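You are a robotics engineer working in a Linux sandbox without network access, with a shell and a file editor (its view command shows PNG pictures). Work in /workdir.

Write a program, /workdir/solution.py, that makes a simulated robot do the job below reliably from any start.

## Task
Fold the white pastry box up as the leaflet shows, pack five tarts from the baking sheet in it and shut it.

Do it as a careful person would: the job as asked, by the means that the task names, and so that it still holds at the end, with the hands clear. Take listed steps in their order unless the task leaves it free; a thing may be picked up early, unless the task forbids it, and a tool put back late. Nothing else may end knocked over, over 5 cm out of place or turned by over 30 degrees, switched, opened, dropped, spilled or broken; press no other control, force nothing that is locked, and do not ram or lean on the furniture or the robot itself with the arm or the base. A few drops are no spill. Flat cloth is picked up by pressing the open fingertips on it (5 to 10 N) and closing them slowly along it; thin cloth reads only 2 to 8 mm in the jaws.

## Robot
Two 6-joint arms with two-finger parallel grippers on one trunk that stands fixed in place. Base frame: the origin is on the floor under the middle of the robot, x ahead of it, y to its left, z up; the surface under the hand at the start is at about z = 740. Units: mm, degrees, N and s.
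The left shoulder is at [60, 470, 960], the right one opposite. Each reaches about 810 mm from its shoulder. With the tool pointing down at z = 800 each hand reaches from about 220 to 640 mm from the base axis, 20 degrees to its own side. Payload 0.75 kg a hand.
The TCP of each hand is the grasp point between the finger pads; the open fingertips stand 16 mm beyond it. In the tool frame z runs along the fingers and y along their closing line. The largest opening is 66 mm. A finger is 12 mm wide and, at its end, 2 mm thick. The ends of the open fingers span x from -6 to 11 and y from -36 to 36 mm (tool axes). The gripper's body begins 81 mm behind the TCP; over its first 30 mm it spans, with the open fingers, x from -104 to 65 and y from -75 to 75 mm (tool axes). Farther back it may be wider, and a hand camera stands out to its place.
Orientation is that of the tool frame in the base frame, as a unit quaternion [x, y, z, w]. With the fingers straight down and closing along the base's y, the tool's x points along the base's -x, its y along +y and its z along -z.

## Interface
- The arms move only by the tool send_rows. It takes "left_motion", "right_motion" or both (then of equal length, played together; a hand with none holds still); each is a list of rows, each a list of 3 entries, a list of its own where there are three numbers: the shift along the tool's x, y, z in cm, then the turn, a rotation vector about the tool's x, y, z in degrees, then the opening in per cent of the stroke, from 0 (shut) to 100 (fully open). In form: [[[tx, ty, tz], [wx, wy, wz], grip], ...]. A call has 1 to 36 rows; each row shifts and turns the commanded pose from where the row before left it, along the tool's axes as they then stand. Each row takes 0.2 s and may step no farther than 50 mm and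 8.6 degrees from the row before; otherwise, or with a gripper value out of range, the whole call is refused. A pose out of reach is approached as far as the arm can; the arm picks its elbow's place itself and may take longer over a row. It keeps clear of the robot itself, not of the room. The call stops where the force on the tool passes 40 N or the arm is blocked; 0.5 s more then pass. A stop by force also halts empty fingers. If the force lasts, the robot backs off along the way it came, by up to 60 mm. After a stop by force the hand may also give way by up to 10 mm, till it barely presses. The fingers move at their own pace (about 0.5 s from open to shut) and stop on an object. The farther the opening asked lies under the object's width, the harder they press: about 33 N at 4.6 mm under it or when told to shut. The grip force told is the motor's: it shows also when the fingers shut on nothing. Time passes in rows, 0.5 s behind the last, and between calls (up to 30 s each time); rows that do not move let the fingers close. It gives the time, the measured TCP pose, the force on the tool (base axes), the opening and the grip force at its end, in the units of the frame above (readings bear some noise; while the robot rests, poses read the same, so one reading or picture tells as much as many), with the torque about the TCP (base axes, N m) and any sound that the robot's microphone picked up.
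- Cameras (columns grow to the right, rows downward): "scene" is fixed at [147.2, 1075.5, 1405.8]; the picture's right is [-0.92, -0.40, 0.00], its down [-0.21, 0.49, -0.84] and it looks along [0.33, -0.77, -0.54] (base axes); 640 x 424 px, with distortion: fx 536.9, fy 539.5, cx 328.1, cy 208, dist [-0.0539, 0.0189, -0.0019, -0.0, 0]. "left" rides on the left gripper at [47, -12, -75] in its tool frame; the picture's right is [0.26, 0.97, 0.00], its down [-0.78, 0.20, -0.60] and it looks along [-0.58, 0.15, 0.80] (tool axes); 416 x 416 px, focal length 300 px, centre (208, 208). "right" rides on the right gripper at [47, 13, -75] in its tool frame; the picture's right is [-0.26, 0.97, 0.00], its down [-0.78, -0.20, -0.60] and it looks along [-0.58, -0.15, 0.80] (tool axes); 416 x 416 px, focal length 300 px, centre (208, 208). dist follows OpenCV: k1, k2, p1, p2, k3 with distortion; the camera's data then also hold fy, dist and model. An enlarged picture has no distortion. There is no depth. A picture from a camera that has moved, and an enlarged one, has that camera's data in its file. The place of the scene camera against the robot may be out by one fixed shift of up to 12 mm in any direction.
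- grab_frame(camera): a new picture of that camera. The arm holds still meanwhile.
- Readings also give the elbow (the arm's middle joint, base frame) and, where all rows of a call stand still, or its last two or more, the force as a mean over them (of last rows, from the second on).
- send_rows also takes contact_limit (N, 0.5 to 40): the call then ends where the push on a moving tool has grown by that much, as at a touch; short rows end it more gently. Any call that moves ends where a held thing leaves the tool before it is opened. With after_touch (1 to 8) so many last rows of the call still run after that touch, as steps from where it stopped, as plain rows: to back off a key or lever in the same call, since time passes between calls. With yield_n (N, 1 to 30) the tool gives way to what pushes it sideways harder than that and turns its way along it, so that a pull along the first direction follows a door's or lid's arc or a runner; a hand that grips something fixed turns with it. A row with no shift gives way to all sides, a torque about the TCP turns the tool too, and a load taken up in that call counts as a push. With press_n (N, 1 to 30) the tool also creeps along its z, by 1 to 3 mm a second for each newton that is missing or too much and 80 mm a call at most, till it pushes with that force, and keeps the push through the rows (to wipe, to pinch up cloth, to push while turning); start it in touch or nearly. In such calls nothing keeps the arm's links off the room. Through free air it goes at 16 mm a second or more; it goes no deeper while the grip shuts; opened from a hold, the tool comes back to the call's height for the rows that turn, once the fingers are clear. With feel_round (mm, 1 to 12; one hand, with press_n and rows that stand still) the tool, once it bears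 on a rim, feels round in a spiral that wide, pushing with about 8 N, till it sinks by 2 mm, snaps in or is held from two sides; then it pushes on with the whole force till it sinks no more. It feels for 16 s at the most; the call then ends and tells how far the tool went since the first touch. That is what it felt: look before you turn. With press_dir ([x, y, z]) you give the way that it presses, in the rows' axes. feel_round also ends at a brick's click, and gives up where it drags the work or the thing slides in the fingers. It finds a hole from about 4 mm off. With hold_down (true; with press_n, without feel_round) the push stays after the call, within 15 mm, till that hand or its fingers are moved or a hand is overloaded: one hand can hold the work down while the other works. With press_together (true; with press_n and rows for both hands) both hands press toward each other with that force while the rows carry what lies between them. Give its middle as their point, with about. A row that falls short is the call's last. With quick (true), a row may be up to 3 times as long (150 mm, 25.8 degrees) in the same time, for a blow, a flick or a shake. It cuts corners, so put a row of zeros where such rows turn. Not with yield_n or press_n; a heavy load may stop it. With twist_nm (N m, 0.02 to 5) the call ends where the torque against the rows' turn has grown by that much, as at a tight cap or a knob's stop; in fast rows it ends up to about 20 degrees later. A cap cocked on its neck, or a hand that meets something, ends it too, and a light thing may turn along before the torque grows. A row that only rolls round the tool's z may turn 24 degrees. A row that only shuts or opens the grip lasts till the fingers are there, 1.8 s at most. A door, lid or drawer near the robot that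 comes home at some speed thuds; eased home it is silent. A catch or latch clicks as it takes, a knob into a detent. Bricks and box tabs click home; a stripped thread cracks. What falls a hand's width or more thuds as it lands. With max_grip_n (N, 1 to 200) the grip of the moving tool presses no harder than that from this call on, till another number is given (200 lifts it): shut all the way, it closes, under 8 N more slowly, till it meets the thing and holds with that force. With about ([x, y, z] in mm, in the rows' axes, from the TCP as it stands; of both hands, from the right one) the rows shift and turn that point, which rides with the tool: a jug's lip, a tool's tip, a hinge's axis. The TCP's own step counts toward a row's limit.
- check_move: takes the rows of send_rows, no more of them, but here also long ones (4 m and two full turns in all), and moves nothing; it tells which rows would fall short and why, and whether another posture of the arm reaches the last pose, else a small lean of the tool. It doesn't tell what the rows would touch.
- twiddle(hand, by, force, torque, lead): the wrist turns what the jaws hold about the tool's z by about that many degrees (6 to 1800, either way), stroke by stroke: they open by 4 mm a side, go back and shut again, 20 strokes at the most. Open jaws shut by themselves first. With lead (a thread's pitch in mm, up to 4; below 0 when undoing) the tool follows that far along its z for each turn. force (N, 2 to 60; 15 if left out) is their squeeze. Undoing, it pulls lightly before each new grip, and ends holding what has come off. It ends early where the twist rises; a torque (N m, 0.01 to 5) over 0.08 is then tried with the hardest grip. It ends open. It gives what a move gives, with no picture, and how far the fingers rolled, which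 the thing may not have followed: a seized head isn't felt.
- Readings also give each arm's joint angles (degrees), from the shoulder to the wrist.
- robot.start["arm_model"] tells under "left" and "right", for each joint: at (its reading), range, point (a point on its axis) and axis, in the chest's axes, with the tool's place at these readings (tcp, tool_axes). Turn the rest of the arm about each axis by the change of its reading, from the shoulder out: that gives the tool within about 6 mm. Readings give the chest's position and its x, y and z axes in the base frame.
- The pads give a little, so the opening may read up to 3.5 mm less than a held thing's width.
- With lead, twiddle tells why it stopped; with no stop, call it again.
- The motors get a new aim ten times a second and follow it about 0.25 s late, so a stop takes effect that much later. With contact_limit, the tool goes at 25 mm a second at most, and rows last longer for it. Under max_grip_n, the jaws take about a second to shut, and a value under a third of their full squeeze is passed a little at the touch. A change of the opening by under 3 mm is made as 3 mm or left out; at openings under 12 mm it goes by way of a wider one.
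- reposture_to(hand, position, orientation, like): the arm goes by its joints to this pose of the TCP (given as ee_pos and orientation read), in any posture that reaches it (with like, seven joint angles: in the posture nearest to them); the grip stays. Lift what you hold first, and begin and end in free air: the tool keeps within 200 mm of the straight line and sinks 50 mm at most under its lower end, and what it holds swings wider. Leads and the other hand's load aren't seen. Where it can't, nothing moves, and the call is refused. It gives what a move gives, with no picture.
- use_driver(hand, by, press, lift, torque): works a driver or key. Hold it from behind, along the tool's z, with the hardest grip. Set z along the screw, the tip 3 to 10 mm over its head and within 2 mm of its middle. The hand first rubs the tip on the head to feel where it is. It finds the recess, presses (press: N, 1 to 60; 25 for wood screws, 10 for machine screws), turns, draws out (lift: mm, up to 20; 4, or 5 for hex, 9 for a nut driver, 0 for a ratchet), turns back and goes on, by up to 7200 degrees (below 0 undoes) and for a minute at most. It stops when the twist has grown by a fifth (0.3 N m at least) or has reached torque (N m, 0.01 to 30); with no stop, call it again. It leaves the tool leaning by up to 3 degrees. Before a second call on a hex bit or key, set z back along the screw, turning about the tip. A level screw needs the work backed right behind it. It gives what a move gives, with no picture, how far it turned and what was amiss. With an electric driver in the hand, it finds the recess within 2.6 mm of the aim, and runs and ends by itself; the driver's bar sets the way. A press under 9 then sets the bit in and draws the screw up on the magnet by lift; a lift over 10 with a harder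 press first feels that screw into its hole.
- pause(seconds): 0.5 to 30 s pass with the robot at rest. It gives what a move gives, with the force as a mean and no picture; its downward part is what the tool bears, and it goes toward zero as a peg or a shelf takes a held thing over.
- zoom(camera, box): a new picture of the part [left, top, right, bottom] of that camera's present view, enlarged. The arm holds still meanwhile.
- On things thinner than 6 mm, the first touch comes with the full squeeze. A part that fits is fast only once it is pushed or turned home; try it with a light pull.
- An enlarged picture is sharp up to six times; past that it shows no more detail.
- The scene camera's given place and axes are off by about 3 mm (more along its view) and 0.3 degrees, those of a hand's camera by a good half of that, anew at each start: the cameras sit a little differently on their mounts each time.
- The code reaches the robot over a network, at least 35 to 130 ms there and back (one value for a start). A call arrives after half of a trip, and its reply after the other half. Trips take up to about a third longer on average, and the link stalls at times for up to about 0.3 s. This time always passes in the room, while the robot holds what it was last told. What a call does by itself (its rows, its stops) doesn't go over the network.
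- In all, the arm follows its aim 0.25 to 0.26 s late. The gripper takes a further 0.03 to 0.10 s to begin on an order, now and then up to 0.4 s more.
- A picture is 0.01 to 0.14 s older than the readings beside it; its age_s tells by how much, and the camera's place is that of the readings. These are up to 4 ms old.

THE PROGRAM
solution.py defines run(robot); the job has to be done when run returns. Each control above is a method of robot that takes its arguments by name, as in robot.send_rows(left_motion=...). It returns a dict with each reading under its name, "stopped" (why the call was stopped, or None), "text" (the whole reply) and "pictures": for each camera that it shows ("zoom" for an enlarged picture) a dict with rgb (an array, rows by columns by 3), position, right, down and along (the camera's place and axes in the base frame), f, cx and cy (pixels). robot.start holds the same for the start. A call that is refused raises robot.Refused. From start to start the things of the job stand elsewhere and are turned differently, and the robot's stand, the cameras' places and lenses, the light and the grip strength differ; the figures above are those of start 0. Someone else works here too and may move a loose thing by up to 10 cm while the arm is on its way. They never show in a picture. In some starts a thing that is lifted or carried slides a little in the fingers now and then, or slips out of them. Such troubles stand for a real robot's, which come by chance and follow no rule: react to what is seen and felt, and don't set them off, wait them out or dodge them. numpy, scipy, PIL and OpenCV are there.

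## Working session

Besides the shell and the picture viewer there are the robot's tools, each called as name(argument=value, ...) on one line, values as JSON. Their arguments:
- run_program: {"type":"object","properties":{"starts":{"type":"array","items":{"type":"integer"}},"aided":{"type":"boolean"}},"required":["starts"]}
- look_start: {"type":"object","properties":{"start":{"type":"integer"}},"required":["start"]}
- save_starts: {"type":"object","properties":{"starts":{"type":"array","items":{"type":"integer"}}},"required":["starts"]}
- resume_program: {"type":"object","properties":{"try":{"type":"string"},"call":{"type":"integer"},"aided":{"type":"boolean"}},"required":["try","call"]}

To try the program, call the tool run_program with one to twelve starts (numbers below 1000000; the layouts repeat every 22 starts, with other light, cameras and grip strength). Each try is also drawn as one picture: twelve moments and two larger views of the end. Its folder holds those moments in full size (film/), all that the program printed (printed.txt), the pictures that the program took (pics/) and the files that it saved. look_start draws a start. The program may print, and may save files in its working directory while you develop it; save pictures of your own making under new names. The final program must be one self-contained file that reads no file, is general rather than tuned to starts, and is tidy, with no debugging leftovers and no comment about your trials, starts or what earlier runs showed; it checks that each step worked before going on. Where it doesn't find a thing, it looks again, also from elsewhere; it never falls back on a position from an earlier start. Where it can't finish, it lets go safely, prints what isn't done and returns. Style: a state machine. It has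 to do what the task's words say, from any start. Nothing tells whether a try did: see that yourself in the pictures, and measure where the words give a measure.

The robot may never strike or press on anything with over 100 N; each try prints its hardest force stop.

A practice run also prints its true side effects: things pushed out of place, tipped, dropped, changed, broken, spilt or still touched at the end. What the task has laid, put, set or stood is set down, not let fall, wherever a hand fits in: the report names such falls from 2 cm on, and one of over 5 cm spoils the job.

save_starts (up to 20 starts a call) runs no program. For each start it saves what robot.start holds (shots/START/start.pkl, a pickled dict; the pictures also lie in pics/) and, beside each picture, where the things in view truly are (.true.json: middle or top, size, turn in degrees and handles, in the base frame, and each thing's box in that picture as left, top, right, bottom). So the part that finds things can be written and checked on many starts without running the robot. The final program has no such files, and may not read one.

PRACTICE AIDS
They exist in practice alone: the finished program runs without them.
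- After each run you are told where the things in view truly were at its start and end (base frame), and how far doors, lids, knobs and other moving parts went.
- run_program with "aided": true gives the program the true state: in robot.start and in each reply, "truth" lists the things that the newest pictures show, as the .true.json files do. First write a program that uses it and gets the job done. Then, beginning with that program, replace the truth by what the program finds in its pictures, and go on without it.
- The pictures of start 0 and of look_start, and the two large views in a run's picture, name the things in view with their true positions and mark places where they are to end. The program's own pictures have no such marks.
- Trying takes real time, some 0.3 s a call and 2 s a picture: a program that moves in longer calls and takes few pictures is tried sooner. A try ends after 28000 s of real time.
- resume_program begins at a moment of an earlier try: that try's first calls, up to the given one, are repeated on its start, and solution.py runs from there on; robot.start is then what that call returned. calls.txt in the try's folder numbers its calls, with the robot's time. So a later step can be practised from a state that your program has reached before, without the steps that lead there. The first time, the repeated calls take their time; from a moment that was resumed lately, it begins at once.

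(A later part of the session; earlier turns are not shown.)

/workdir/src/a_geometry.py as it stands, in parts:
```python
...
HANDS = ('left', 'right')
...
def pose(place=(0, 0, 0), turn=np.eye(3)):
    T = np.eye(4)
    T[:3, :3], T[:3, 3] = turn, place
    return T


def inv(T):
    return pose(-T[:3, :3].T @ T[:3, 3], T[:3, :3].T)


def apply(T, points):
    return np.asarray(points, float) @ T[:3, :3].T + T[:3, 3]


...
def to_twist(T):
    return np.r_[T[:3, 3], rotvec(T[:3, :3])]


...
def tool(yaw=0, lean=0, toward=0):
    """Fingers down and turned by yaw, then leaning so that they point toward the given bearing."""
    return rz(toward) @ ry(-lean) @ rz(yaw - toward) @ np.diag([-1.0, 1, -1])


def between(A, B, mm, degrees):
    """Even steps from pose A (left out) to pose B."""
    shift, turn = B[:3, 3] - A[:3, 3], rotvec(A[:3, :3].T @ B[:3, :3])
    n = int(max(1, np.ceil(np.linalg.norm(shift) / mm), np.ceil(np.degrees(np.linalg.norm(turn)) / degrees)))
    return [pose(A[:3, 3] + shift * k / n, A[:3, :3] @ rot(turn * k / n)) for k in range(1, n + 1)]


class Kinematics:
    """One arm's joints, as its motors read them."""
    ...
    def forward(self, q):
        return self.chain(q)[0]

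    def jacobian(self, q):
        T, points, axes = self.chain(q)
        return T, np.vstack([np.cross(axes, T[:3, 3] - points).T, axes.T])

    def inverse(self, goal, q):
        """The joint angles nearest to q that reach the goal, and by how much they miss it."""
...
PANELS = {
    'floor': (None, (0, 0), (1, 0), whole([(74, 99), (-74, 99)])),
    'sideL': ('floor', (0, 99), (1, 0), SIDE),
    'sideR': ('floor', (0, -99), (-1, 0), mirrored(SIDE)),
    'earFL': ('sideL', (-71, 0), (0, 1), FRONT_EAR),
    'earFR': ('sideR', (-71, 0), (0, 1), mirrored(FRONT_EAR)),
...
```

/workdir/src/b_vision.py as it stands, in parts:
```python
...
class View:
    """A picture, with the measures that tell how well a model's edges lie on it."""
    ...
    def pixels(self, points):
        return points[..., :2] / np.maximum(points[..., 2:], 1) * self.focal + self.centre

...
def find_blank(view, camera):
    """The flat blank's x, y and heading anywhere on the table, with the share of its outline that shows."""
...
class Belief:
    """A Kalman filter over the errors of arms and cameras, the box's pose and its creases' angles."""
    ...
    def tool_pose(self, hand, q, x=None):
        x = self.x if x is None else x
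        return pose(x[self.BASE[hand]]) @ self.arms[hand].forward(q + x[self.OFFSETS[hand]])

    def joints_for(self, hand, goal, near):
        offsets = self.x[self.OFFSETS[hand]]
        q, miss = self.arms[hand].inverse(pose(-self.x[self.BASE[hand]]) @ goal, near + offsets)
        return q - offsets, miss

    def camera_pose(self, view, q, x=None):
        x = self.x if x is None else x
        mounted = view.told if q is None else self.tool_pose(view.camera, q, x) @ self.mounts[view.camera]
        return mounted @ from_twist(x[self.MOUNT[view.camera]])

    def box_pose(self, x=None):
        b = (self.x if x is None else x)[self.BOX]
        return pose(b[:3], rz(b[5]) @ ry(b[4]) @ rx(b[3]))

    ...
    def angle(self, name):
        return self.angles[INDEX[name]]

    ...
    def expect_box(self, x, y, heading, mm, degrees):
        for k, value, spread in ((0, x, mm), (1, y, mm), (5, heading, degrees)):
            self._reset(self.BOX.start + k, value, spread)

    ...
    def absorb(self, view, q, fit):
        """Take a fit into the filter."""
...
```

View /workdir/dev/v.png

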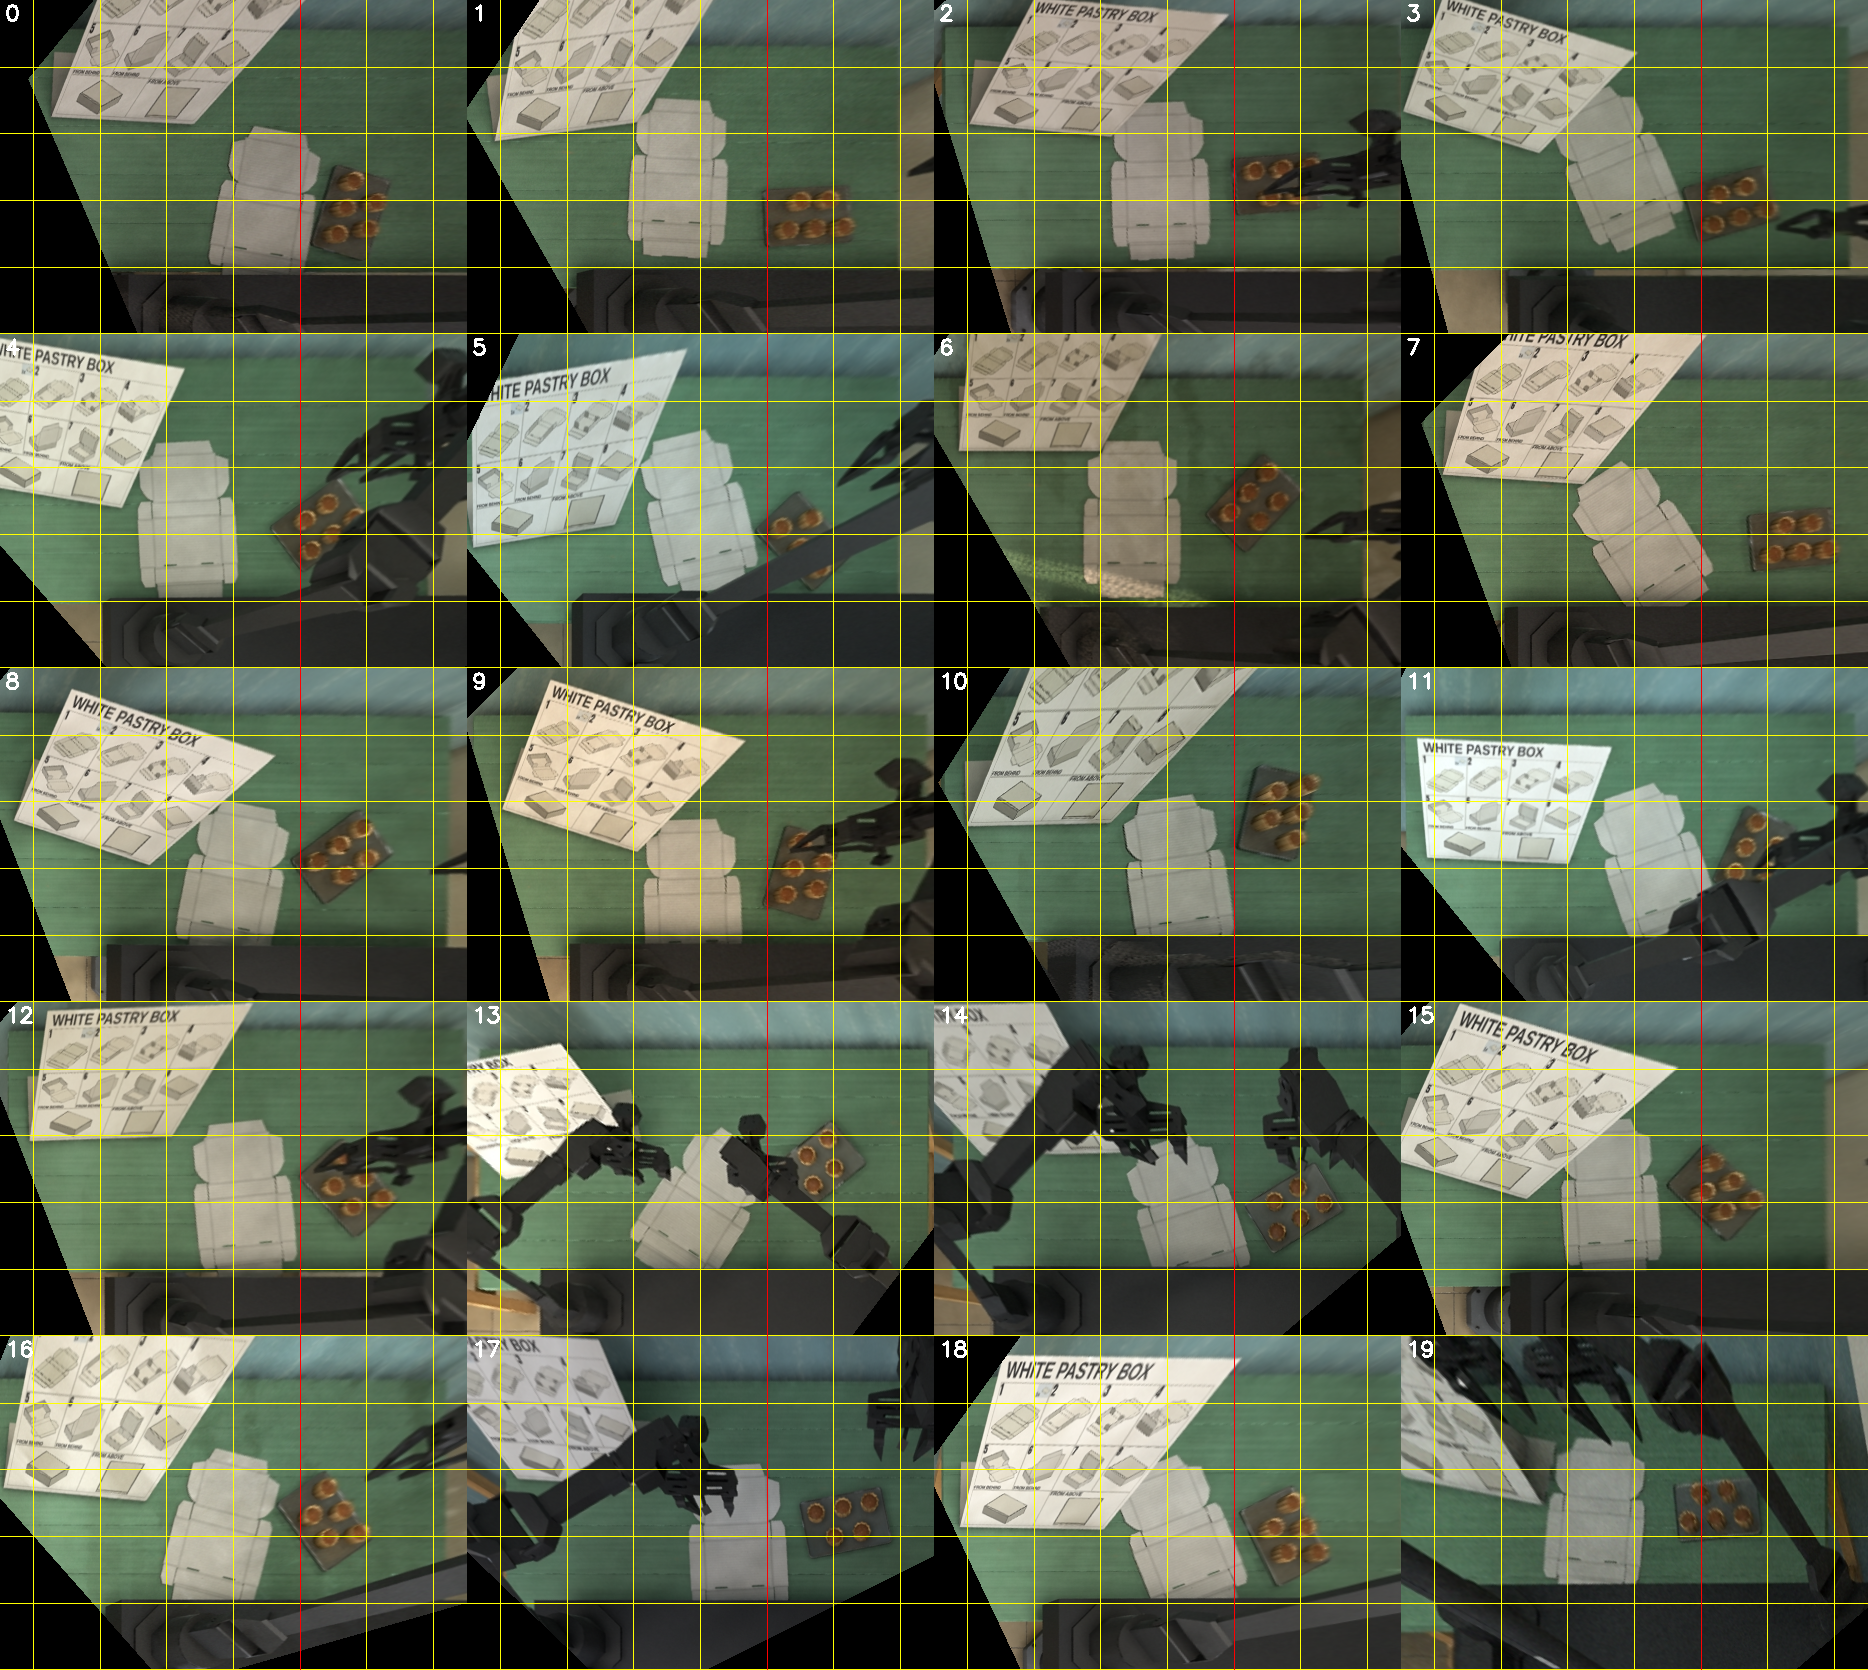

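```bash
cd /workdir
cat > src/c_rig.py <<'EOF'

# ---------------------------------------------------------------- moving and looking

FULL_GAP = 66.0
TIP_X, TIP_Z = 2.0, 16.0


class Trouble(Exception):
    """A step cannot go on as planned."""


class Arm:
    """What one arm was last told, and where its motors stand."""
    SAG = np.radians([0, -0.3, 0.05, 0, -0.1, 0])
    DRAG = np.radians([0.2, 0.72, 0.35, 0.3, 0.3, 0.25])

    def __init__(self, kinematics):
        self.kinematics = kinematics
        self.q, self.goal = kinematics.home.copy(), kinematics.home.copy()
        self.aim, self.slack = kinematics.tcp, np.zeros(6)
        self.opening = self.gap = FULL_GAP

    def row_to(self, q, opening):
        """The row that brings the joints to q, leading each by its friction."""
        self.slack = np.clip(self.slack + (q - self.goal) / np.radians(0.12), -1, 1)
        aim = self.kinematics.forward(q + self.SAG + self.slack * self.DRAG)
        step = to_twist(inv(self.aim) @ aim)
        self.goal, self.aim, self.opening = q, aim, opening
        return [(step[:3] / 10).tolist(), np.degrees(step[3:]).tolist(), float(100 * opening / FULL_GAP)]


class Rig:
    """The robot, moved in true poses: the belief's calibration turns them into the motors' terms."""

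    def __init__(self, robot):
        self.robot, self.belief = robot, Belief(robot.start)
        self.arms = {hand: Arm(self.belief.arms[hand]) for hand in HANDS}
        self.reply = robot.start

    def read(self, reply):
        self.reply = reply
        for hand, arm in self.arms.items():
            told = pose(reply[hand + '_ee_pos'], Rotation.from_quat(reply[hand + '_orientation']).as_matrix())
            near = np.radians(reply[hand + '_joint angles'])[Kinematics.JOINTS]
            arm.q, arm.gap = arm.kinematics.inverse(told, near)[0], reply[hand + '_finger_gap']

    def at(self, hand):
        return self.belief.tool_pose(hand, self.arms[hand].q)

    def bound_for(self, hand):
        return self.belief.tool_pose(hand, self.arms[hand].goal)

    def joint_path(self, hand, poses, mm, degrees):
        path, q, last = [], self.arms[hand].goal, self.bound_for(hand)
        for goal in poses:
            for step in between(last, goal, mm, degrees):
                q, miss = self.belief.joints_for(hand, step, q)
                if miss > 2:
                    raise Trouble(f'the {hand} hand does not reach {step[:3, 3].round()}')
                path.append(q)
            last = goal
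        return path

    def play(self, paths, openings=None, **options):
        """Play joint paths, one row for each entry; a shorter path waits at its end."""
        length = max(map(len, paths.values()))
        for first in range(0, length, 36):
            motions = {}
            for hand, path in paths.items():
                arm = self.arms[hand]
                widths = np.atleast_1d((openings or {}).get(hand, arm.opening))
                motions[hand + '_motion'] = [arm.row_to(path[min(k, len(path) - 1)], widths[min(k, len(widths) - 1)])
                                             for k in range(first, min(first + 36, length))]
            self.read(self.robot.send_rows(**motions, **options))
            if self.reply['stopped']:
                raise Trouble(f"a move was stopped: {self.reply['stopped']}")

    def move(self, hand, *poses, opening=None, mm=30, degrees=6, **options):
        path = self.joint_path(hand, poses, mm, degrees)
        self.play({hand: path + path[-1:]}, None if opening is None else {hand: opening}, **options)

    def grip(self, hand, opening, **options):
        self.play({hand: [self.arms[hand].goal]}, {hand: opening}, **options)

    def view(self, camera):
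        view = View(camera, self.robot.grab_frame(camera=camera)['pictures'][camera])
        if camera not in HANDS:
            return view, None
        arm = self.arms[camera]
        return view, arm.kinematics.inverse(view.told @ inv(self.belief.mounts[camera]), arm.q)[0]

    def look(self, camera):
        """Take a picture and learn from it. Gives the fit, or None where the box was not made out."""
        view, q = self.view(camera)
        fit = self.belief.measure(view, q)
        if fit is None or fit.matched.sum() < max(25, 0.3 * len(fit.matched)):
            return None
        self.belief.absorb(view, q, fit)
        return fit

    def viewpoint(self, hand, turn, target, distance):
        """The tool pose from which the hand's camera has the target over the fingertips."""
        mount = self.belief.mounts[hand]
        ray = mount[:3, :3] @ np.array([0, -0.2, 1])
        return pose(target - turn @ (mount[:3, 3] + distance * ray / np.linalg.norm(ray)), turn)

EOF
cat > dev/h.py <<'EOF'

# ---- dev harness
import pickle, time, os, glob, traceback
np.set_printoptions(precision=1,suppress=True,linewidth=220)
def log(*a):
    with open('log.txt','a') as f: print(*a,file=f)
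class Counted:
    def __init__(s,r): s.r=r; s.n=0; s.start=r.start; s.Refused=r.Refused; s.truth={}
    def __getattr__(s,k):
        def f(**kw):
            out=getattr(s.r,k)(**kw); s.n+=1
            if out.get('pictures') and 'truth' in out: s.truth=out['truth']
            snd=[l for l in out.get('text','').split('\n') if not l.startswith(('left_','right_','clock','chest','taken')) and 'allow a turn' not in l]
            if snd and k not in('zoom','grab_frame'): log('   >>',s.n,snd)
            return out
        return f
def tstr(g):
    o=[]
    for t in g.robot.truth:
        n=t['name'].replace('white pastry box','').strip()
        if not n: o.append(f"box{t['centre']},{t['yaw']+90},tilt{t['tilt']}")
        elif 'now' in t and abs(t['now'])>.6: o.append(f"{n}={t['now']:.0f}")
    return ' '.join(o)
def bstr(g):
    b=g.belief
    return f"box{b.x[b.BOX][[0,1,5]]} "+' '.join(f'{n}={b.angle(n):.0f}' for n in PANELS if abs(b.angle(n))>.6)
_measure=Belief.measure; NPIC=[0]
def measure(s,view,q):
    f=_measure(s,view,q); NPIC[0]+=1
    im=cv2.resize(view.rgb,None,fx=1.5,fy=1.5)
    if f:
        for p,ok in zip(f.pixels,f.matched): cv2.circle(im,tuple(int(v) for v in (p+.5)*1.5),1,(0,0,255) if ok else (255,0,0),-1)
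    cv2.imwrite(f'fit{NPIC[0]:03d}_{view.camera}.jpg',im[...,::-1])
    return f
Belief.measure=measure
def mark(g,name):
    r=g.robot; g.robot=None; rep=g.reply; g.reply=None
    pickle.dump({k:(v.__dict__ if k=='belief' else v) for k,v in g.__dict__.items()}|{'n':r.n},open(f'mark_{name}.pkl','wb')) if 0 else None
    b=g.belief
    pickle.dump(dict(n=r.n,x=b.x,P=b.P,mounts=b.mounts,kin={h:k.__dict__ for h,k in b.arms.items()},arms={h:{k:v for k,v in a.__dict__.items() if k!='kinematics'} for h,a in g.arms.items()},extra={k:v for k,v in g.__dict__.items() if k not in('robot','belief','arms','reply')}),open(f'mark_{name}.pkl','wb'))
    g.robot=r; g.reply=rep; log(f'MARK {name} call {r.n} clock {rep["clock"]}')
def restore(robot,run,name):
    d=pickle.load(open(glob.glob(f'/workdir/runs/{run}*/mark_{name}.pkl')[0],'rb'))
    g=Rig.__new__(Rig); g.robot=Counted(robot); g.robot.n=d['n']; g.reply=robot.start; b=g.belief=Belief.__new__(Belief)
    b.x,b.P,b.mounts,b.arms=d['x'],d['P'],d['mounts'],{}; g.arms={}
    for h in HANDS:
        k=b.arms[h]=Kinematics.__new__(Kinematics); k.__dict__=d['kin'][h]; g.arms[h]=Arm(k); g.arms[h].__dict__.update(d['arms'][h])
    g.__dict__.update(d['extra'])
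    return g
def snap(g,pt=(0,0,0),w=60,tag=''):
    v=View('scene',SCENE[0]) if SCENE else g.view('scene')[0]
    c=v.pixels(apply(inv(g.belief.camera_pose(v,None))@g.belief.box_pose(),pt)); c=np.clip(c,(w,w*.66),(640-w,424-w*.66))
    p=g.robot.zoom(camera='scene',box=[int(c[0]-w),int(c[1]-w*.66),int(c[0]+w),int(c[1]+w*.66)])['pictures']['zoom']
    im=(255*(p['rgb']/255)**.7).astype(np.uint8); NPIC[0]+=1; cv2.putText(im,f'{NPIC[0]} {tag}',(5,20),0,.6,(255,255,0),2)
    cv2.imwrite(f'snap{NPIC[0]:03d}.jpg',im[...,::-1]); log('  snap',NPIC[0],tag,tstr(g))
SCENE=[]
def state(g,h,tag='',off=(TIP_X,0,TIP_Z)):
    Bi=inv(g.belief.box_pose())
    log(tag,h,'goal',apply(Bi@g.bound_for(h),off),'at',apply(Bi@g.at(h),off),'lag',np.degrees(g.arms[h].goal-g.arms[h].q),'F',np.array(g.reply.get(h+'_mean force',g.reply[h+'_wrist_force'])),'gap',g.arms[h].gap,'n',g.robot.n)
EOF
cat > dev/sheet.py <<'EOF'
import sys,glob,cv2,numpy as np
# sheet.py run pattern cols width [indices]
d=sorted(glob.glob(f'runs/{sys.argv[1]}*'))[-1]; fs=sorted(glob.glob(f'{d}/{sys.argv[2]}*.jpg'),key=lambda f:int(''.join(c for c in f.split('/')[-1] if c.isdigit()))); c=int(sys.argv[3]); w=int(sys.argv[4])
if len(sys.argv)>5:
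    keep=[int(x) for x in sys.argv[5:]]; fs=[f for f in fs if int(''.join(c for c in f.split('/')[-1] if c.isdigit())) in keep]
ims=[cv2.imread(f) for f in fs]; ims=[cv2.resize(i,(w,int(i.shape[0]*w/i.shape[1])),interpolation=cv2.INTER_AREA) for i in ims]; h=max(i.shape[0] for i in ims)
W=np.zeros((h*((len(ims)+c-1)//c),w*c,3),np.uint8)
for k,(i,f) in enumerate(zip(ims,fs)):
    if 'fit' in f.split('/')[-1]: cv2.putText(i,f.split('/')[-1][3:-4],(5,15),0,.5,(0,255,255),1)
    W[k//c*h:k//c*h+i.shape[0],k%c*w:k%c*w+w]=i
cv2.imwrite('dev/v.png',W)
EOF
cat > dev/e3.py <<'EOF'
def calib(g):
    b=g.belief; v=View('scene',g.robot.start['pictures']['scene']); p,sc=find_blank(v,v.told)
    b.expect_box(*p,8,3); b.absorb(v,None,b.measure(v,None))
    v=View('left',g.robot.start['pictures']['left']); b.absorb(v,g.arms['left'].q,b.measure(v,g.arms['left'].q))
    park={'left':pose([300,400,980],tool(-20)),'right':pose([330,-250,980],tool(20))}
    g.move('right',park['right'])
    for h,views in (('left',[(-20,0,0,(0,0),300),(-100,15,-100,(0,-60),230),(20,20,180,(-40,40),220),(-60,10,-60,(120,-40),230),(-130,25,-20,(-20,-20),250),(-30,0,0,(-40,-50),170)]),
                    ('right',[(70,10,80,(0,-40),300),(20,10,90,(60,-80),220),(130,20,90,(-30,-60),230),(60,0,0,(-40,-90),180),(90,30,70,(0,0),260),(0,20,120,(20,-80),220)])):
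        for yaw,lean,tw,t,d in views:
            T=g.viewpoint(h,tool(yaw,lean,tw),apply(b.box_pose(),(*t,0)),d)
            try: g.move(h,T)
            except Trouble as e: log(e); continue
            f=g.look(h); log(h,T[:3,3],'err',g.at(h)[:3,3]-T[:3,3],f and (f.matched.sum(),len(f.matched)),np.degrees(b.x[b.OFFSETS[h]]),b.x[b.BASE[h]],b.x[b.MOUNT[h]][:3],bstr(g))
        g.move(h,park[h])
    log(tstr(g))
def run(robot):
    g=Rig(Counted(robot)); calib(g); mark(g,'cal')
    B=g.belief.box_pose()
    def tip(p,R,y=0): return B@pose(np.array(p)-R@np.array([TIP_X,y,TIP_Z]),R)
    R=tool(90,25,90)
    g.move('right',tip((0,-50,80),R),tip((0,-50,15),R)); state(g,'right')
    for z in (8,4,0,-4,-8,-14,-20):
        g.move('right',tip((0,-50,z),R),mm=5); state(g,'right',z)
    snap(g,(0,-50,0)); mark(g,'hold')
    R=tool(0,50,-90)
    g.move('left',tip((0,160,80),R,34),tip((0,160,15),R,34)); o=(TIP_X,34,TIP_Z); state(g,'left','',o)
    for z in (6,2,-2,-6):
        g.move('left',tip((0,160,z),R,34),mm=5); state(g,'left',z,o)
    snap(g,(0,144,0))
    for v in (154,148,144,140,136,132):
        g.move('left',tip((0,v,-6),R,34),mm=4); state(g,'left',v,o)
    snap(g,(0,144,0)); mark(g,'edge')
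    for a in (5,10,20,30,45,60,75,90):
        g.move('left',tip((0,99+34*np.cos(np.radians(a)),40*np.sin(np.radians(a))),R,34),mm=4); state(g,'left',a,o); snap(g,(0,120,0),tag=a)
    g.move('left',tip((0,170,60),R,34),mm=10); snap(g,(0,120,0),tag='free')
EOF
cat src/[abc]_* dev/h.py dev/e3.py > solution.py
```

```text
(no output)
```

run_program(starts=[12], aided=true)

```text
start 12: the program ran to its end; ended at 95 s after 79 calls; force stops 0; side effects: tart box is still touched; picture: runs/009_start12/film.png
truly, at the start (base frame, mm): white pastry box middle [340.0, 175.0, 741.0], turned -84.0 degrees; tart middle [380.0, -123.0, 753.0], turned -108.0 degrees; white pastry box inside top [342.0, 176.0, 743.0], turned -84.0 degrees; tart middle [440.0, -69.0, 753.0], turned 172.0 degrees; tart middle [464.0, -156.0, 753.0], turned -148.0 degrees; tart middle [523.0, -102.0, 753.0], turned 132.0 degrees; tart middle [404.0, -209.0, 753.0], turned -68.0 degrees; white pastry box back wall middle [437.0, 185.0, 741.0], turned to -0.0 degrees (shut 90.0, open 0.0); white pastry box left back ear middle [424.0, 306.0, 741.0], turned to 0.0 degrees (shut 90.0, open 0.0); white pastry box lid middle [528.0, 194.0, 741.0], turned to -0.0 degrees (shut 90.0, open 0.0); white pastry box left side middle [329.0, 296.0, 741.0], turned to 0.0 degrees (shut 90.0, open 0.0); white pastry box right back ear middle [448.0, 64.0, 741.0], turned to 0.0 degrees (shut 90.0, open 0.0); white pastry box left lid wing middle [520.0, 305.0, 741.0], turned to 0.0 degrees (shut 90.0, open 0.0); white pastry box right side middle [352.0, 54.0, 741.0], turned to 0.0 degrees (shut 90.0, open 0.0); white pastry box front wall middle [244.0, 166.0, 741.0], turned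 to -0.0 degrees (shut 90.0, open 0.0); white pastry box right lid wing middle [541.0, 83.0, 741.0], turned to 0.0 degrees (shut 90.0, open 0.0)
truly, at the end (base frame, mm): white pastry box middle [351.0, 179.0, 741.0], turned -89.0 degrees; tart middle [380.0, -123.0, 753.0], turned -108.0 degrees; white pastry box inside top [353.0, 179.0, 743.0], turned -89.0 degrees; tart middle [440.0, -69.0, 753.0], turned 172.0 degrees; tart middle [464.0, -156.0, 753.0], turned -148.0 degrees; tart middle [523.0, -102.0, 753.0], turned 132.0 degrees; white pastry box right side middle [353.0, 57.0, 742.0], turned to 0.2 degrees (shut 90.0, open 0.0); white pastry box left side middle [349.0, 298.0, 753.0], turned to 30.6 degrees (shut 90.0, open 0.0); white pastry box back wall middle [448.0, 181.0, 741.0], turned to 0.0 degrees (shut 90.0, open 0.0); white pastry box front wall middle [254.0, 177.0, 742.0], turned to 0.1 degrees (shut 90.0, open 0.0); white pastry box right back ear middle [450.0, 60.0, 742.0], turned to 0.0 degrees (shut 90.0, open 0.0); white pastry box left front ear middle [249.0, 295.0, 753.0], turned to 0.0 degrees (shut 90.0, open 0.0); white pastry box right front ear middle [254.0, 56.0, 742.0], turned to 0.0 degrees (shut 90.0, open 0.0); white pastry box wall top middle [228.0, 177.0, 742.0], turned to -0.0 degrees (shut 90.0, open 0.0); white pastry box left back ear middle [445.0, 299.0, 753.0], turned to 0.3 degrees (shut 90.0, open 0.0); white pastry box inner wall middle [203.0, 176.0, 742.0], turned to -0.0 degrees (shut 90.0, open 0.0)
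truly, parts that move: white pastry box back wall turns from 90 (shut) to 0 (open) degrees: -0 at the start, -0 to -0 on the way, 0 at the end; white pastry box left back ear turns from 90 (shut) to 0 (open) degrees: 0 at the start, 0 to 0.3 on the way, 0.3 at the end; white pastry box lid turns from 90 (shut) to 0 (open) degrees: -0 at the start, -0 to -0 on the way, -0 at the end; white pastry box left side turns from 90 (shut) to 0 (open) degrees: 0 at the start, 0 to 61.2 on the way, 30.6 at the end; white pastry box right back ear turns from 90 (shut) to 0 (open) degrees: 0 at the start, 0 to 0 on the way, 0 at the end; white pastry box left lid wing turns from 90 (shut) to 0 (open) degrees: 0 at the start, 0 to 0 on the way, 0 at the end; white pastry box right side turns from 90 (shut) to 0 (open) degrees: 0 at the start, 0 to 0.2 on the way, 0.2 at the end; white pastry box front wall turns from 90 (shut) to 0 (open) degrees: -0 at the start, -0 to 0.1 on the way, 0.1 at the end
```

```bash
cd /workdir; d=$(ls -d runs/* | tail -1); cat $d/log.txt; python3 dev/sheet.py "" snap 4 480
```

```text
left [259.9 181.7 936.8] err [ 0.4 -0.1  3.1] (np.int64(322), 415) [-0.2  0.4 -0.3 -1.4  1.1 -2. ] [ 2.  -2.2 -0.5] [-0.4  0.3  0.4] box[338.6 176.2   5.6] 
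left [346.4 198.2 856.6] err [-2.  -0.3  1.5] (np.int64(109), 184) [ 0.2  0.3 -0.2 -1.5  1.4 -1.6] [ 1.7 -2.  -0.8] [-1.1  2.4  2.6] box[339.5 175.8   5.7] 
left [302.4 186.  870. ] err [-0.4 -0.3  0.7] (np.int64(188), 206) [ 0.2  0.2 -0.1 -1.6  1.4 -1.6] [ 1.8 -2.3 -0.3] [-0.9  2.2  2.5] box[339.2 176.3   5.7] 
left [416.6 203.2 863.2] err [0.2 0.1 1.4] (np.int64(106), 141) [ 0.2  0.2 -0.  -1.6  1.4 -1.5] [ 1.9 -2.2 -0.4] [-1.   2.2  2.6] box[339.  176.2   5.7] 
left [286.2 228.8 880. ] err [ 0.7 -0.9  4.9] (np.int64(200), 242) [ 0.3  0.2 -0.2 -1.6  1.4 -1.4] [ 1.9 -2.1 -0.4] [-1.   2.1  2.8] box[339.  175.9   5.7] 
left [281.  128.8 819.4] err [1.2 1.8 0.1] (np.int64(193), 229) [ 0.3  0.2 -0.2 -1.6  1.4 -1.3] [ 2.  -1.9 -0.7] [-1.2  2.   2.6] box[339.  175.6   5.7] 
right [291.5  38.1 920.6] err [-1.9 -3.7 -3.8] (np.int64(285), 448) [ 0.4  0.1 -0.  -2.1  1.3  1.9] [-0.7  1.4  0.4] [0.2 0.1 0.1] box[339.7 174.8   5.8] 
right [361.9  76.1 861.3] err [-1.6  1.8 -2.8] (np.int64(178), 215) [ 0.7  0.3  0.  -2.2  1.   2.3] [-0.   0.8  1.5] [-0.2 -0.4 -0.5] box[338.7 174.8   5.6] 
right [335.9  24.7 849.5] err [ 2.8 -0.9 -4.9] (np.int64(198), 340) [ 0.5  0.5 -0.4 -2.1  1.3  2.1] [-0.   0.9  1.2] [ 0.5 -1.2 -1.4] box[338.8 174.9   5.7] 
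right [287.7  61.2 827.7] err [ 0.6 -0.3 -1.4] (np.int64(249), 360) [ 0.5  0.5 -0.4 -2.1  1.3  2.1] [-0.1  1.3  0.4] [ 0.4 -1.  -2. ] box[338.9 174.6   5.7] 
right [298.5  47.3 847.5] err [ 1.2 -2.1 -3.6] (np.int64(222), 296) [ 0.6  0.5 -0.5 -2.1  1.4  2.3] [ 0.3  0.7 -0.2] [ 0.5 -0.7 -2.2] box[338.3 174.8   5.6] 
right [343.8  71.1 867.5] err [ 2.3 -0.6 -1.5] (np.int64(181), 187) [ 0.6  0.4 -0.6 -2.1  1.5  2.3] [ 0.4  0.7 -0.6] [ 0.8 -0.9 -2.1] box[338.2 174.8   5.6] 
box[340.0, 175.0, 741.0],6.0,tilt0
MARK cal call 27 clock 53.8
 right goal [ -0. -50.  15.] at [ -1.2 -49.1  14.1] lag [-0.2 -0.3  0.6  0.2 -0.4 -0. ] F [0.5 2.6 3.8] gap 66.0 n 28
8 right goal [ -0. -50.   8.] at [ -1.8 -50.3   4.4] lag [-0.1 -0.9  1.2  0.4 -1.1 -0.2] F [ -8.3 -15.1   3.2] gap 66.0 n 29
4 right goal [ -0. -50.   4.] at [  0.  -48.4   4.1] lag [-0.1 -0.6  1.3  0.4 -0.7 -0.2] F [-2.6 -5.9  2.8] gap 66.0 n 30
0 right goal [ -0. -50.  -0.] at [  0.2 -47.8   3.5] lag [-0.1 -0.3  1.3  0.3 -0.9 -0.1] F [ -7.6 -14.6   7.7] gap 66.0 n 31
-4 right goal [ -0. -50.  -4.] at [  1.1 -46.    3.3] lag [-0.1 -0.1  1.6  0.2 -1.  -0.2] F [ -5.4 -10.7   8. ] gap 66.0 n 32
-8 right goal [ -0. -50.  -8.] at [  1.4 -45.    3.2] lag [-0.1  0.2  1.5 -0.1 -1.  -0.1] F [ -6.6 -13.1  12.2] gap 66.0 n 33
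-14 right goal [ -0. -50. -14.] at [  3.1 -42.2   3.2] lag [-0.1  0.4  2.1 -0.1 -1.2 -0.5] F [ -7.  -13.7  15.4] gap 66.0 n 34
-20 right goal [ -0. -50. -20.] at [  4.2 -40.8   3.2] lag [-0.   1.1  1.8 -0.3 -1.  -0.6] F [ -4.9 -10.7  17.9] gap 66.0 n 35
  snap 15  box[344.0, 183.0, 741.0],5.0,tilt0
MARK hold call 37 clock 65.5
 left goal [ -0. 160.  15.] at [  1.1 157.2  16.7] lag [-0.3  0.1  0.1 -0.5 -0.4  0.1] F [-4.9  0.   3.9] gap 66.0 n 38
6 left goal [ -0. 160.   6.] at [  1.4 156.8   7.7] lag [-0.3  0.   0.2 -0.6 -0.4  0.1] F [-3.5  0.2  5.6] gap 66.0 n 39
2 left goal [ -0. 160.   2.] at [  1.9 156.7   4.3] lag [-0.3  0.1  0.2 -0.5 -0.5 -0.1] F [-4.7  0.4  5.9] gap 66.0 n 40
-2 left goal [ -0. 160.  -2.] at [  1.4 156.4   0. ] lag [-0.4  0.1  0.1 -0.7 -0.5  0.2] F [-3.6  0.   4.9] gap 66.0 n 41
-6 left goal [ -0. 160.  -6.] at [  1.9 157.2  -1.7] lag [-0.2  0.6 -0.1 -0.6 -0.6 -0.3] F [-8.1  4.4 17.6] gap 64.7 n 42
  snap 16  box[344.0, 184.0, 741.0],5.0,tilt0
154 left goal [ -0. 154.  -6.] at [  3.1 156.   -1.8] lag [ 1.   0.5 -0.2 -0.3 -0.7 -0.8] F [-9.  12.6 18.1] gap 64.9 n 45
148 left goal [ -0. 148.  -6.] at [  4.3 154.1  -1.8] lag [ 2.   0.5 -0.1  0.3 -0.9 -1.4] F [-10.4  16.7  21.4] gap 64.7 n 46
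144 left goal [ -0. 144.  -6.] at [  9.9 152.1  -1.9] lag [ 2.3  0.6  0.  -0.6 -0.4 -0.5] F [-5.9 11.9 14.4] gap 65.3 n 47
140 left goal [ -0. 140.  -6.] at [ 13.7 150.9  -1.5] lag [ 2.9  0.6  0.2 -0.7 -0.4 -0.3] F [-4.5 15.5 14.9] gap 65.6 n 48
136 left goal [ -0. 136.  -6.] at [ 14.9 148.2  -1.4] lag [ 3.   0.8  0.2 -0.6 -0.2 -0.2] F [-3.  16.5 15.7] gap 65.6 n 49
132 left goal [ -0. 132.  -6.] at [ 18.1 147.2  -1.4] lag [ 3.7  0.8  0.3 -0.6 -0.   0. ] F [-4.9 19.  15.8] gap 65.6 n 50
  snap 17  box[351.0, 179.0, 741.0],1.0,tilt0
MARK edge call 52 clock 80.0
5 left goal [ -0.  132.9   3.5] at [ 13.  147.    4.5] lag [2.6 0.7 0.2 0.4 1.  0.2] F [ 5.7 12.4 -9.4] gap 66.0 n 53
  snap 18 5 box[351.0, 179.0, 741.0],1.0,tilt0 left side=5
10 left goal [ -0.  132.5   6.9] at [ 13.1 146.1   8.1] lag [2.6 0.7 0.3 0.3 1.  0.2] F [ 6.6 11.3 -8.4] gap 66.0 n 56
  snap 19 10 box[351.0, 179.0, 741.0],1.0,tilt0 left side=10
20 left goal [ -0.  131.   13.7] at [ 12.8 144.2  15.1] lag [2.5 0.7 0.2 0.1 0.9 0.4] F [ 6.7 11.6 -9.2] gap 66.0 n 59
  snap 20 20 box[351.0, 179.0, 741.0],1.0,tilt0 left side=20
30 left goal [ -0.  128.4  20. ] at [ 12.5 140.8  22.3] lag [ 2.4  0.8  0.2  0.4  0.9 -0.1] F [ 6.6 11.6 -6.3] gap 66.0 n 62
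  snap 21 30 box[351.0, 179.0, 741.0],1.0,tilt0 left side=30
45 left goal [ -0.  123.   28.3] at [ 11.8 132.7  32.6] lag [ 1.9  1.2 -0.  -0.2  0.7  0.5] F [ 4.5  9.  -3. ] gap 66.0 n 65
  snap 22 45 box[351.0, 179.0, 741.0],1.0,tilt0 left side=46
60 left goal [ -0.  116.   34.6] at [ 10.3 122.1  40. ] lag [1.5 1.1 0.2 0.  0.3 0. ] F [0.5 6.8 0.2] gap 66.0 n 68
  snap 23 60 box[351.0, 179.0, 741.0],1.0,tilt0 left side=61
75 left goal [ -0.  107.8  38.6] at [  1.1 105.3  43. ] lag [-0.4  0.9 -0.2 -0.6  0.2 -0.3] F [-0.2  0.6 -6. ] gap 66.0 n 71
  snap 24 75 box[351.0, 179.0, 741.0],1.0,tilt0 left side=31
90 left goal [-0. 99. 40.] at [ 1.7 97.2 44.1] lag [-0.3  0.9 -0.1 -0.3  0.3 -0.4] F [ 0.5  1.4 -4.7] gap 66.0 n 74
  snap 25 90 box[351.0, 179.0, 741.0],1.0,tilt0 left side=31
  snap 26 free box[351.0, 179.0, 741.0],1.0,tilt0 left side=31
```

```bash
cd /workdir
python3 - <<'EOF'
s=open('src/c_rig.py').read()
a=s.index('class Arm:'); b=s.index('class Rig:')
s=s[:a]+'''class Arm:
    """What one arm was last told, and where its motors stand."""
    SAG = np.radians([0, -0.3, 0.05, 0, -0.1, 0])
    DRAG = np.radians([0.2, 0.72, 0.35, 0.3, 0.3, 0.25])
    STIFFNESS = 1000 * np.array([45, 265, 227, 15, 37, 15.0])

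    def __init__(self, kinematics):
        self.kinematics = kinematics
        self.q, self.goal, self.led = (kinematics.home.copy() for _ in range(3))
        self.aim, self.slack, self.push = kinematics.tcp, np.zeros(6), np.zeros(3)
        self.opening = self.gap = FULL_GAP

    def row_to(self, q, push, opening):
        """The row that brings the soft joints to q against their friction while the fingertips push so hard."""
        T, J = self.kinematics.jacobian(q)
        led = q + J.T @ np.r_[push, np.cross(TIP_Z * T[:3, 2], push)] / self.STIFFNESS
        self.slack = np.clip(self.slack + (led - self.led) / np.radians(0.12), -1, 1)
        aim = self.kinematics.forward(led + self.SAG + self.slack * self.DRAG)
        step = to_twist(inv(self.aim) @ aim)
        self.goal, self.led, self.aim, self.push, self.opening = q, led, aim, push, opening
        return [(step[:3] / 10).tolist(), np.degrees(step[3:]).tolist(), float(100 * opening / FULL_GAP)]


class Stop:
    """A point of a hand's way: the tool's pose, the force that it exerts there and its opening."""

    def __init__(self, place, push=(0, 0, 0), opening=None):
        self.place, self.push, self.opening = place, np.array(push, float), opening


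'''+s[b:]
a=s.index('    def joint_path'); b=s.index('    def view(')
s=s[:a]+'''    def plan(self, hand, stops, mm=30, degrees=6):
        """Joint angles, push and opening for each row of the way through these stops."""
        arm = self.arms[hand]
        rows, q, last = [], arm.goal, Stop(self.bound_for(hand), arm.push, arm.opening)
        for stop in stops:
            stop = stop if isinstance(stop, Stop) else Stop(stop)
            stop = Stop(stop.place, stop.push, last.opening if stop.opening is None else stop.opening)
            steps = between(last.place, stop.place, mm, degrees, np.linalg.norm(stop.push - last.push) / 1.5)
            for k, step in enumerate(steps, 1):
                q, miss = self.belief.joints_for(hand, step, q)
                if miss > 2:
                    raise Trouble(f'the {hand} hand does not reach {step[:3, 3].round()}')
                share = k / len(steps)
                rows.append((q, last.push + share * (stop.push - last.push),
                             last.opening + share * (stop.opening - last.opening)))
            last = stop
        return rows

    def play(self, plans, **options):
        """Play the hands' plans together; a shorter one waits at its end."""
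        length = max(map(len, plans.values())) + 1
        for first in range(0, length, 36):
            motions = {hand + '_motion': [self.arms[hand].row_to(*rows[min(k, len(rows) - 1)])
                                          for k in range(first, min(first + 36, length))]
                       for hand, rows in plans.items()}
            self.read(self.robot.send_rows(**motions, **options))
            if self.reply['stopped']:
                raise Trouble(f"a move was stopped: {self.reply['stopped']}")

    def move(self, hand, *stops, mm=30, degrees=6, **options):
        self.play({hand: self.plan(hand, stops, mm, degrees)}, **options)

    def grip(self, hand, opening, **options):
        arm = self.arms[hand]
        self.play({hand: [(arm.goal, arm.push, opening)]}, **options)

'''+s[b:]
open('src/c_rig.py','w').write(s)
s=open('src/a_geometry.py').read()
s=s.replace("def between(A, B, mm, degrees):","def between(A, B, mm, degrees, least=1):").replace("n = int(max(1, np.ceil(np.linalg.norm(shift) / mm), np.ceil(np.degrees(np.linalg.norm(turn)) / degrees)))","n = int(np.ceil(max(1, least, np.linalg.norm(shift) / mm, np.degrees(np.linalg.norm(turn)) / degrees)))")
open('src/a_geometry.py','w').write(s)
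s=open('dev/e3.py').read()
open('dev/calib.py','w').write(s[:s.index('def run(')])
EOF
cat > dev/e4.py <<'EOF'
def cs(a): return np.cos(np.radians(a)),np.sin(np.radians(a))
def run(robot):
    g=restore(robot,'009','cal'); b=g.belief
    for a in g.arms.values(): a.led=a.goal.copy(); a.push=np.zeros(3)
    def tip(p,R,y=0,F=(0,0,0),o=None):
        B=b.box_pose(); return Stop(B@pose(np.array(p)-R@np.array([TIP_X,y,TIP_Z]),R),B[:3,:3]@np.array(F,float),o)
    R=tool(90,25,90)
    g.move('right',tip((0,-60,80),R),tip((0,-60,15),R)); state(g,'right')
    g.move('right',tip((0,-60,3.5),R),tip((0,-60,3.5),R,F=(0,0,-10)),mm=4); state(g,'right')
    snap(g,(0,-50,0)); mark(g,'hold')
    R=tool(0,50,-90); o=(TIP_X,34,TIP_Z)
    g.move('left',tip((0,150,80),R,34),tip((0,150,15),R,34));  state(g,'left','',o)
    g.move('left',tip((0,150,-1),R,34),tip((0,150,-1),R,34,(0,0,-2)),mm=3); state(g,'left','',o)
    g.move('left',tip((0,145,-1),R,34,(0,-3,-2)),mm=2); state(g,'left','',o)
    g.move('left',tip((0,145,-1),R,34,(0,-3,0)),mm=2); state(g,'left','',o)
    def arc(a,r,f=0): c,s=cs(a); return tip((0,99+r*c,r*s),R,34,(0,-f*c,-f*s))
    g.move('left',*[arc(a,46,3) for a in range(3,56,4)],mm=4); state(g,'left','',o); snap(g,(0,120,0),tag='55')
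    g.move('left',arc(55,58),tip((0,165,30),R,34),tip((0,160,5),R,34),mm=8); snap(g,(0,120,0),tag='free')
    for top in (90,120,135):
        g.move('left',tip((0,135,7),R,34),*[arc(a-5,30) for a in range(30,top+1,5)],mm=6); state(g,'left',top,o); snap(g,(0,120,0),tag=top)
        g.move('left',*[arc(a,30) for a in range(top,25,-10)],tip((0,150,10),R,34),mm=8); snap(g,(0,120,0),tag='free')
        if top==90: mark(g,'w60')
    g.robot.pause(seconds=15); snap(g,(0,120,0),tag='later'); mark(g,'w')
EOF
cat src/[abc]_* dev/h.py dev/e4.py > solution.py
```

```text
(no output)
```

resume_program(try="009_start12", call=27, aided=true)

```text
start 12: the program ran to its end; ended at 120 s after 35 calls; force stops 0; side effects: tart box is still touched; picture: runs/010_start12/film.png
truly, at the start (base frame, mm): white pastry box middle [340.0, 175.0, 741.0], turned -84.0 degrees; tart middle [380.0, -123.0, 753.0], turned -108.0 degrees; white pastry box inside top [342.0, 176.0, 743.0], turned -84.0 degrees; tart middle [440.0, -69.0, 753.0], turned 172.0 degrees; tart middle [464.0, -156.0, 753.0], turned -148.0 degrees; tart middle [523.0, -102.0, 753.0], turned 132.0 degrees; tart middle [404.0, -209.0, 753.0], turned -68.0 degrees; white pastry box back wall middle [437.0, 185.0, 741.0], turned to -0.0 degrees (shut 90.0, open 0.0); white pastry box left back ear middle [424.0, 306.0, 741.0], turned to 0.0 degrees (shut 90.0, open 0.0); white pastry box lid middle [528.0, 194.0, 741.0], turned to -0.0 degrees (shut 90.0, open 0.0); white pastry box left side middle [329.0, 296.0, 741.0], turned to 0.0 degrees (shut 90.0, open 0.0); white pastry box right back ear middle [448.0, 64.0, 741.0], turned to 0.0 degrees (shut 90.0, open 0.0); white pastry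 box left lid wing middle [520.0, 305.0, 741.0], turned to 0.0 degrees (shut 90.0, open 0.0); white pastry box right side middle [352.0, 54.0, 741.0], turned to 0.0 degrees (shut 90.0, open 0.0); white pastry box front wall middle [244.0, 166.0, 741.0], turned to -0.0 degrees (shut 90.0, open 0.0); white pastry box right lid wing middle [541.0, 83.0, 741.0], turned to 0.0 degrees (shut 90.0, open 0.0)
truly, at the end (base frame, mm): white pastry box middle [340.0, 173.0, 741.0], turned -85.0 degrees; white pastry box inside top [342.0, 173.0, 743.0], turned -85.0 degrees; tart middle [440.0, -69.0, 753.0], turned 172.0 degrees; tart middle [464.0, -156.0, 753.0], turned -148.0 degrees; tart middle [523.0, -102.0, 753.0], turned 132.0 degrees; tart middle [404.0, -209.0, 753.0], turned -68.0 degrees; white pastry box left side middle [329.0, 294.0, 741.0], turned to 0.0 degrees (shut 90.0, open 0.0); white pastry box right side middle [352.0, 51.0, 741.0], turned to 0.0 degrees (shut 90.0, open 0.0); white pastry box left front ear middle [230.0, 284.0, 742.0], turned to 0.0 degrees (shut 90.0, open 0.0); white pastry box left back ear middle [425.0, 302.0, 742.0], turned to 0.1 degrees (shut 90.0, open 0.0); white pastry box right back ear middle [447.0, 61.0, 742.0], turned to 0.0 degrees (shut 90.0, open 0.0); white pastry box right front ear middle [253.0, 42.0, 742.0], turned to 0.0 degrees (shut 90.0, open 0.0); white pastry box front wall middle [244.0, 164.0, 741.0], turned to 0.0 degrees (shut 90.0, open 0.0); white pastry box back wall middle [437.0, 182.0, 741.0], turned to 0.0 degrees (shut 90.0, open 0.0); white pastry box wall top middle [218.0, 161.0, 742.0], turned to -0.0 degrees (shut 90.0, open 0.0); white pastry box inner wall middle [193.0, 159.0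, 742.0], turned to -0.0 degrees (shut 90.0, open 0.0)
truly, parts that move: white pastry box back wall turns from 90 (shut) to 0 (open) degrees: -0 at the start, -0 to -0 on the way, 0 at the end; white pastry box left back ear turns from 90 (shut) to 0 (open) degrees: 0 at the start, 0 to 0.1 on the way, 0.1 at the end; white pastry box lid turns from 90 (shut) to 0 (open) degrees: -0 at the start, -0 to -0 on the way, -0 at the end; white pastry box left side turns from 90 (shut) to 0 (open) degrees: 0 at the start, 0 to 0 on the way, 0 at the end; white pastry box right back ear turns from 90 (shut) to 0 (open) degrees: 0 at the start, 0 to 0 on the way, 0 at the end; white pastry box left lid wing turns from 90 (shut) to 0 (open) degrees: 0 at the start, 0 to 0 on the way, 0 at the end; white pastry box right side turns from 90 (shut) to 0 (open) degrees: 0 at the start, 0 to 0 on the way, 0 at the end; white pastry box front wall turns from 90 (shut) to 0 (open) degrees: -0 at the start, -0 to -0 on the way, 0 at the end
```

```bash
cd /workdir; d=$(ls -d runs/* | tail -1); cat $d/log.txt; python3 dev/sheet.py "" snap 4 480
```

```text
 right goal [ -0. -60.  15.] at [ -0.9 -59.7  13. ] lag [-0.1 -0.5  0.6  0.1 -0.5  0.1] F [-0.9 -2.4  3.5] gap 66.0 n 28
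 right goal [ -0.  -60.    3.5] at [ -0.4 -60.8   3. ] lag [-0.3 -0.4  1.   1.7 -1.1 -1.6] F [ 1.6  2.9 15.5] gap 65.8 n 29
  snap 1  box[340.0, 174.0, 741.0],6.0,tilt0
MARK hold call 31 clock 60.8
 left goal [ -0. 150.  15.] at [  2.8 147.6  16.9] lag [-0.3  0.1  0.2 -0.7 -0.2 -0. ] F [-2.2 -0.5  3.7] gap 66.0 n 32
 left goal [ -0. 150.  -1.] at [  1.5 148.3  -1.3] lag [-0.3 -0.2  0.2 -0.5  0.   0.1] F [-2.3  1.   3.7] gap 65.3 n 33
 left goal [ -0. 145.  -1.] at [ -0.  142.1  -0.5] lag [-0.4 -0.1  0.1 -0.4 -0.2 -0.4] F [-3.5  6.3  1.6] gap 66.0 n 34
 left goal [ -0. 145.  -1.] at [  1.  141.8   0. ] lag [-0.4 -0.1  0.1 -0.8 -0.3 -0.2] F [-0.3  6.6 -6. ] gap 66.0 n 35
 left goal [ -0.  125.4  37.7] at [ -3.1 121.6  38.9] lag [-1.2  0.5 -0.1  0.2  0.5 -0.6] F [-2.   0.7 -4.9] gap 66.0 n 36
  snap 2 55 box[340.0, 173.0, 741.0],5.0,tilt0
  snap 3 free box[340.0, 173.0, 741.0],5.0,tilt0
90 left goal [ -0.  101.6  29.9] at [ 1.6 99.1 32.8] lag [-0.5  0.6  0.  -0.6  0.3 -0.2] F [-0.4  1.  -6.5] gap 66.0 n 42
  snap 4 90 box[340.0, 173.0, 741.0],5.0,tilt0
  snap 5 free box[340.0, 173.0, 741.0],5.0,tilt0
MARK w60 call 47 clock 84.4
120 left goal [-0.  86.3 27.2] at [ 0.1 83.8 28.9] lag [-0.4  0.2 -0.1 -0.9 -0.   0.3] F [-5.4  1.   3.2] gap 66.0 n 48
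  snap 6 120 box[340.0, 173.0, 741.0],5.0,tilt0
  snap 7 free box[340.0, 173.0, 741.0],5.0,tilt0
135 left goal [-0.  79.7 23. ] at [-1.1 77.5 24.5] lag [-0.5  0.3 -0.1 -0.4  0.1 -0. ] F [-4.6  1.6  4.1] gap 66.0 n 54
  snap 8 135 box[340.0, 173.0, 741.0],5.0,tilt0
  snap 9 free box[340.0, 173.0, 741.0],5.0,tilt0
  snap 10 later box[340.0, 173.0, 741.0],5.0,tilt0
MARK w call 62 clock 104.1
```

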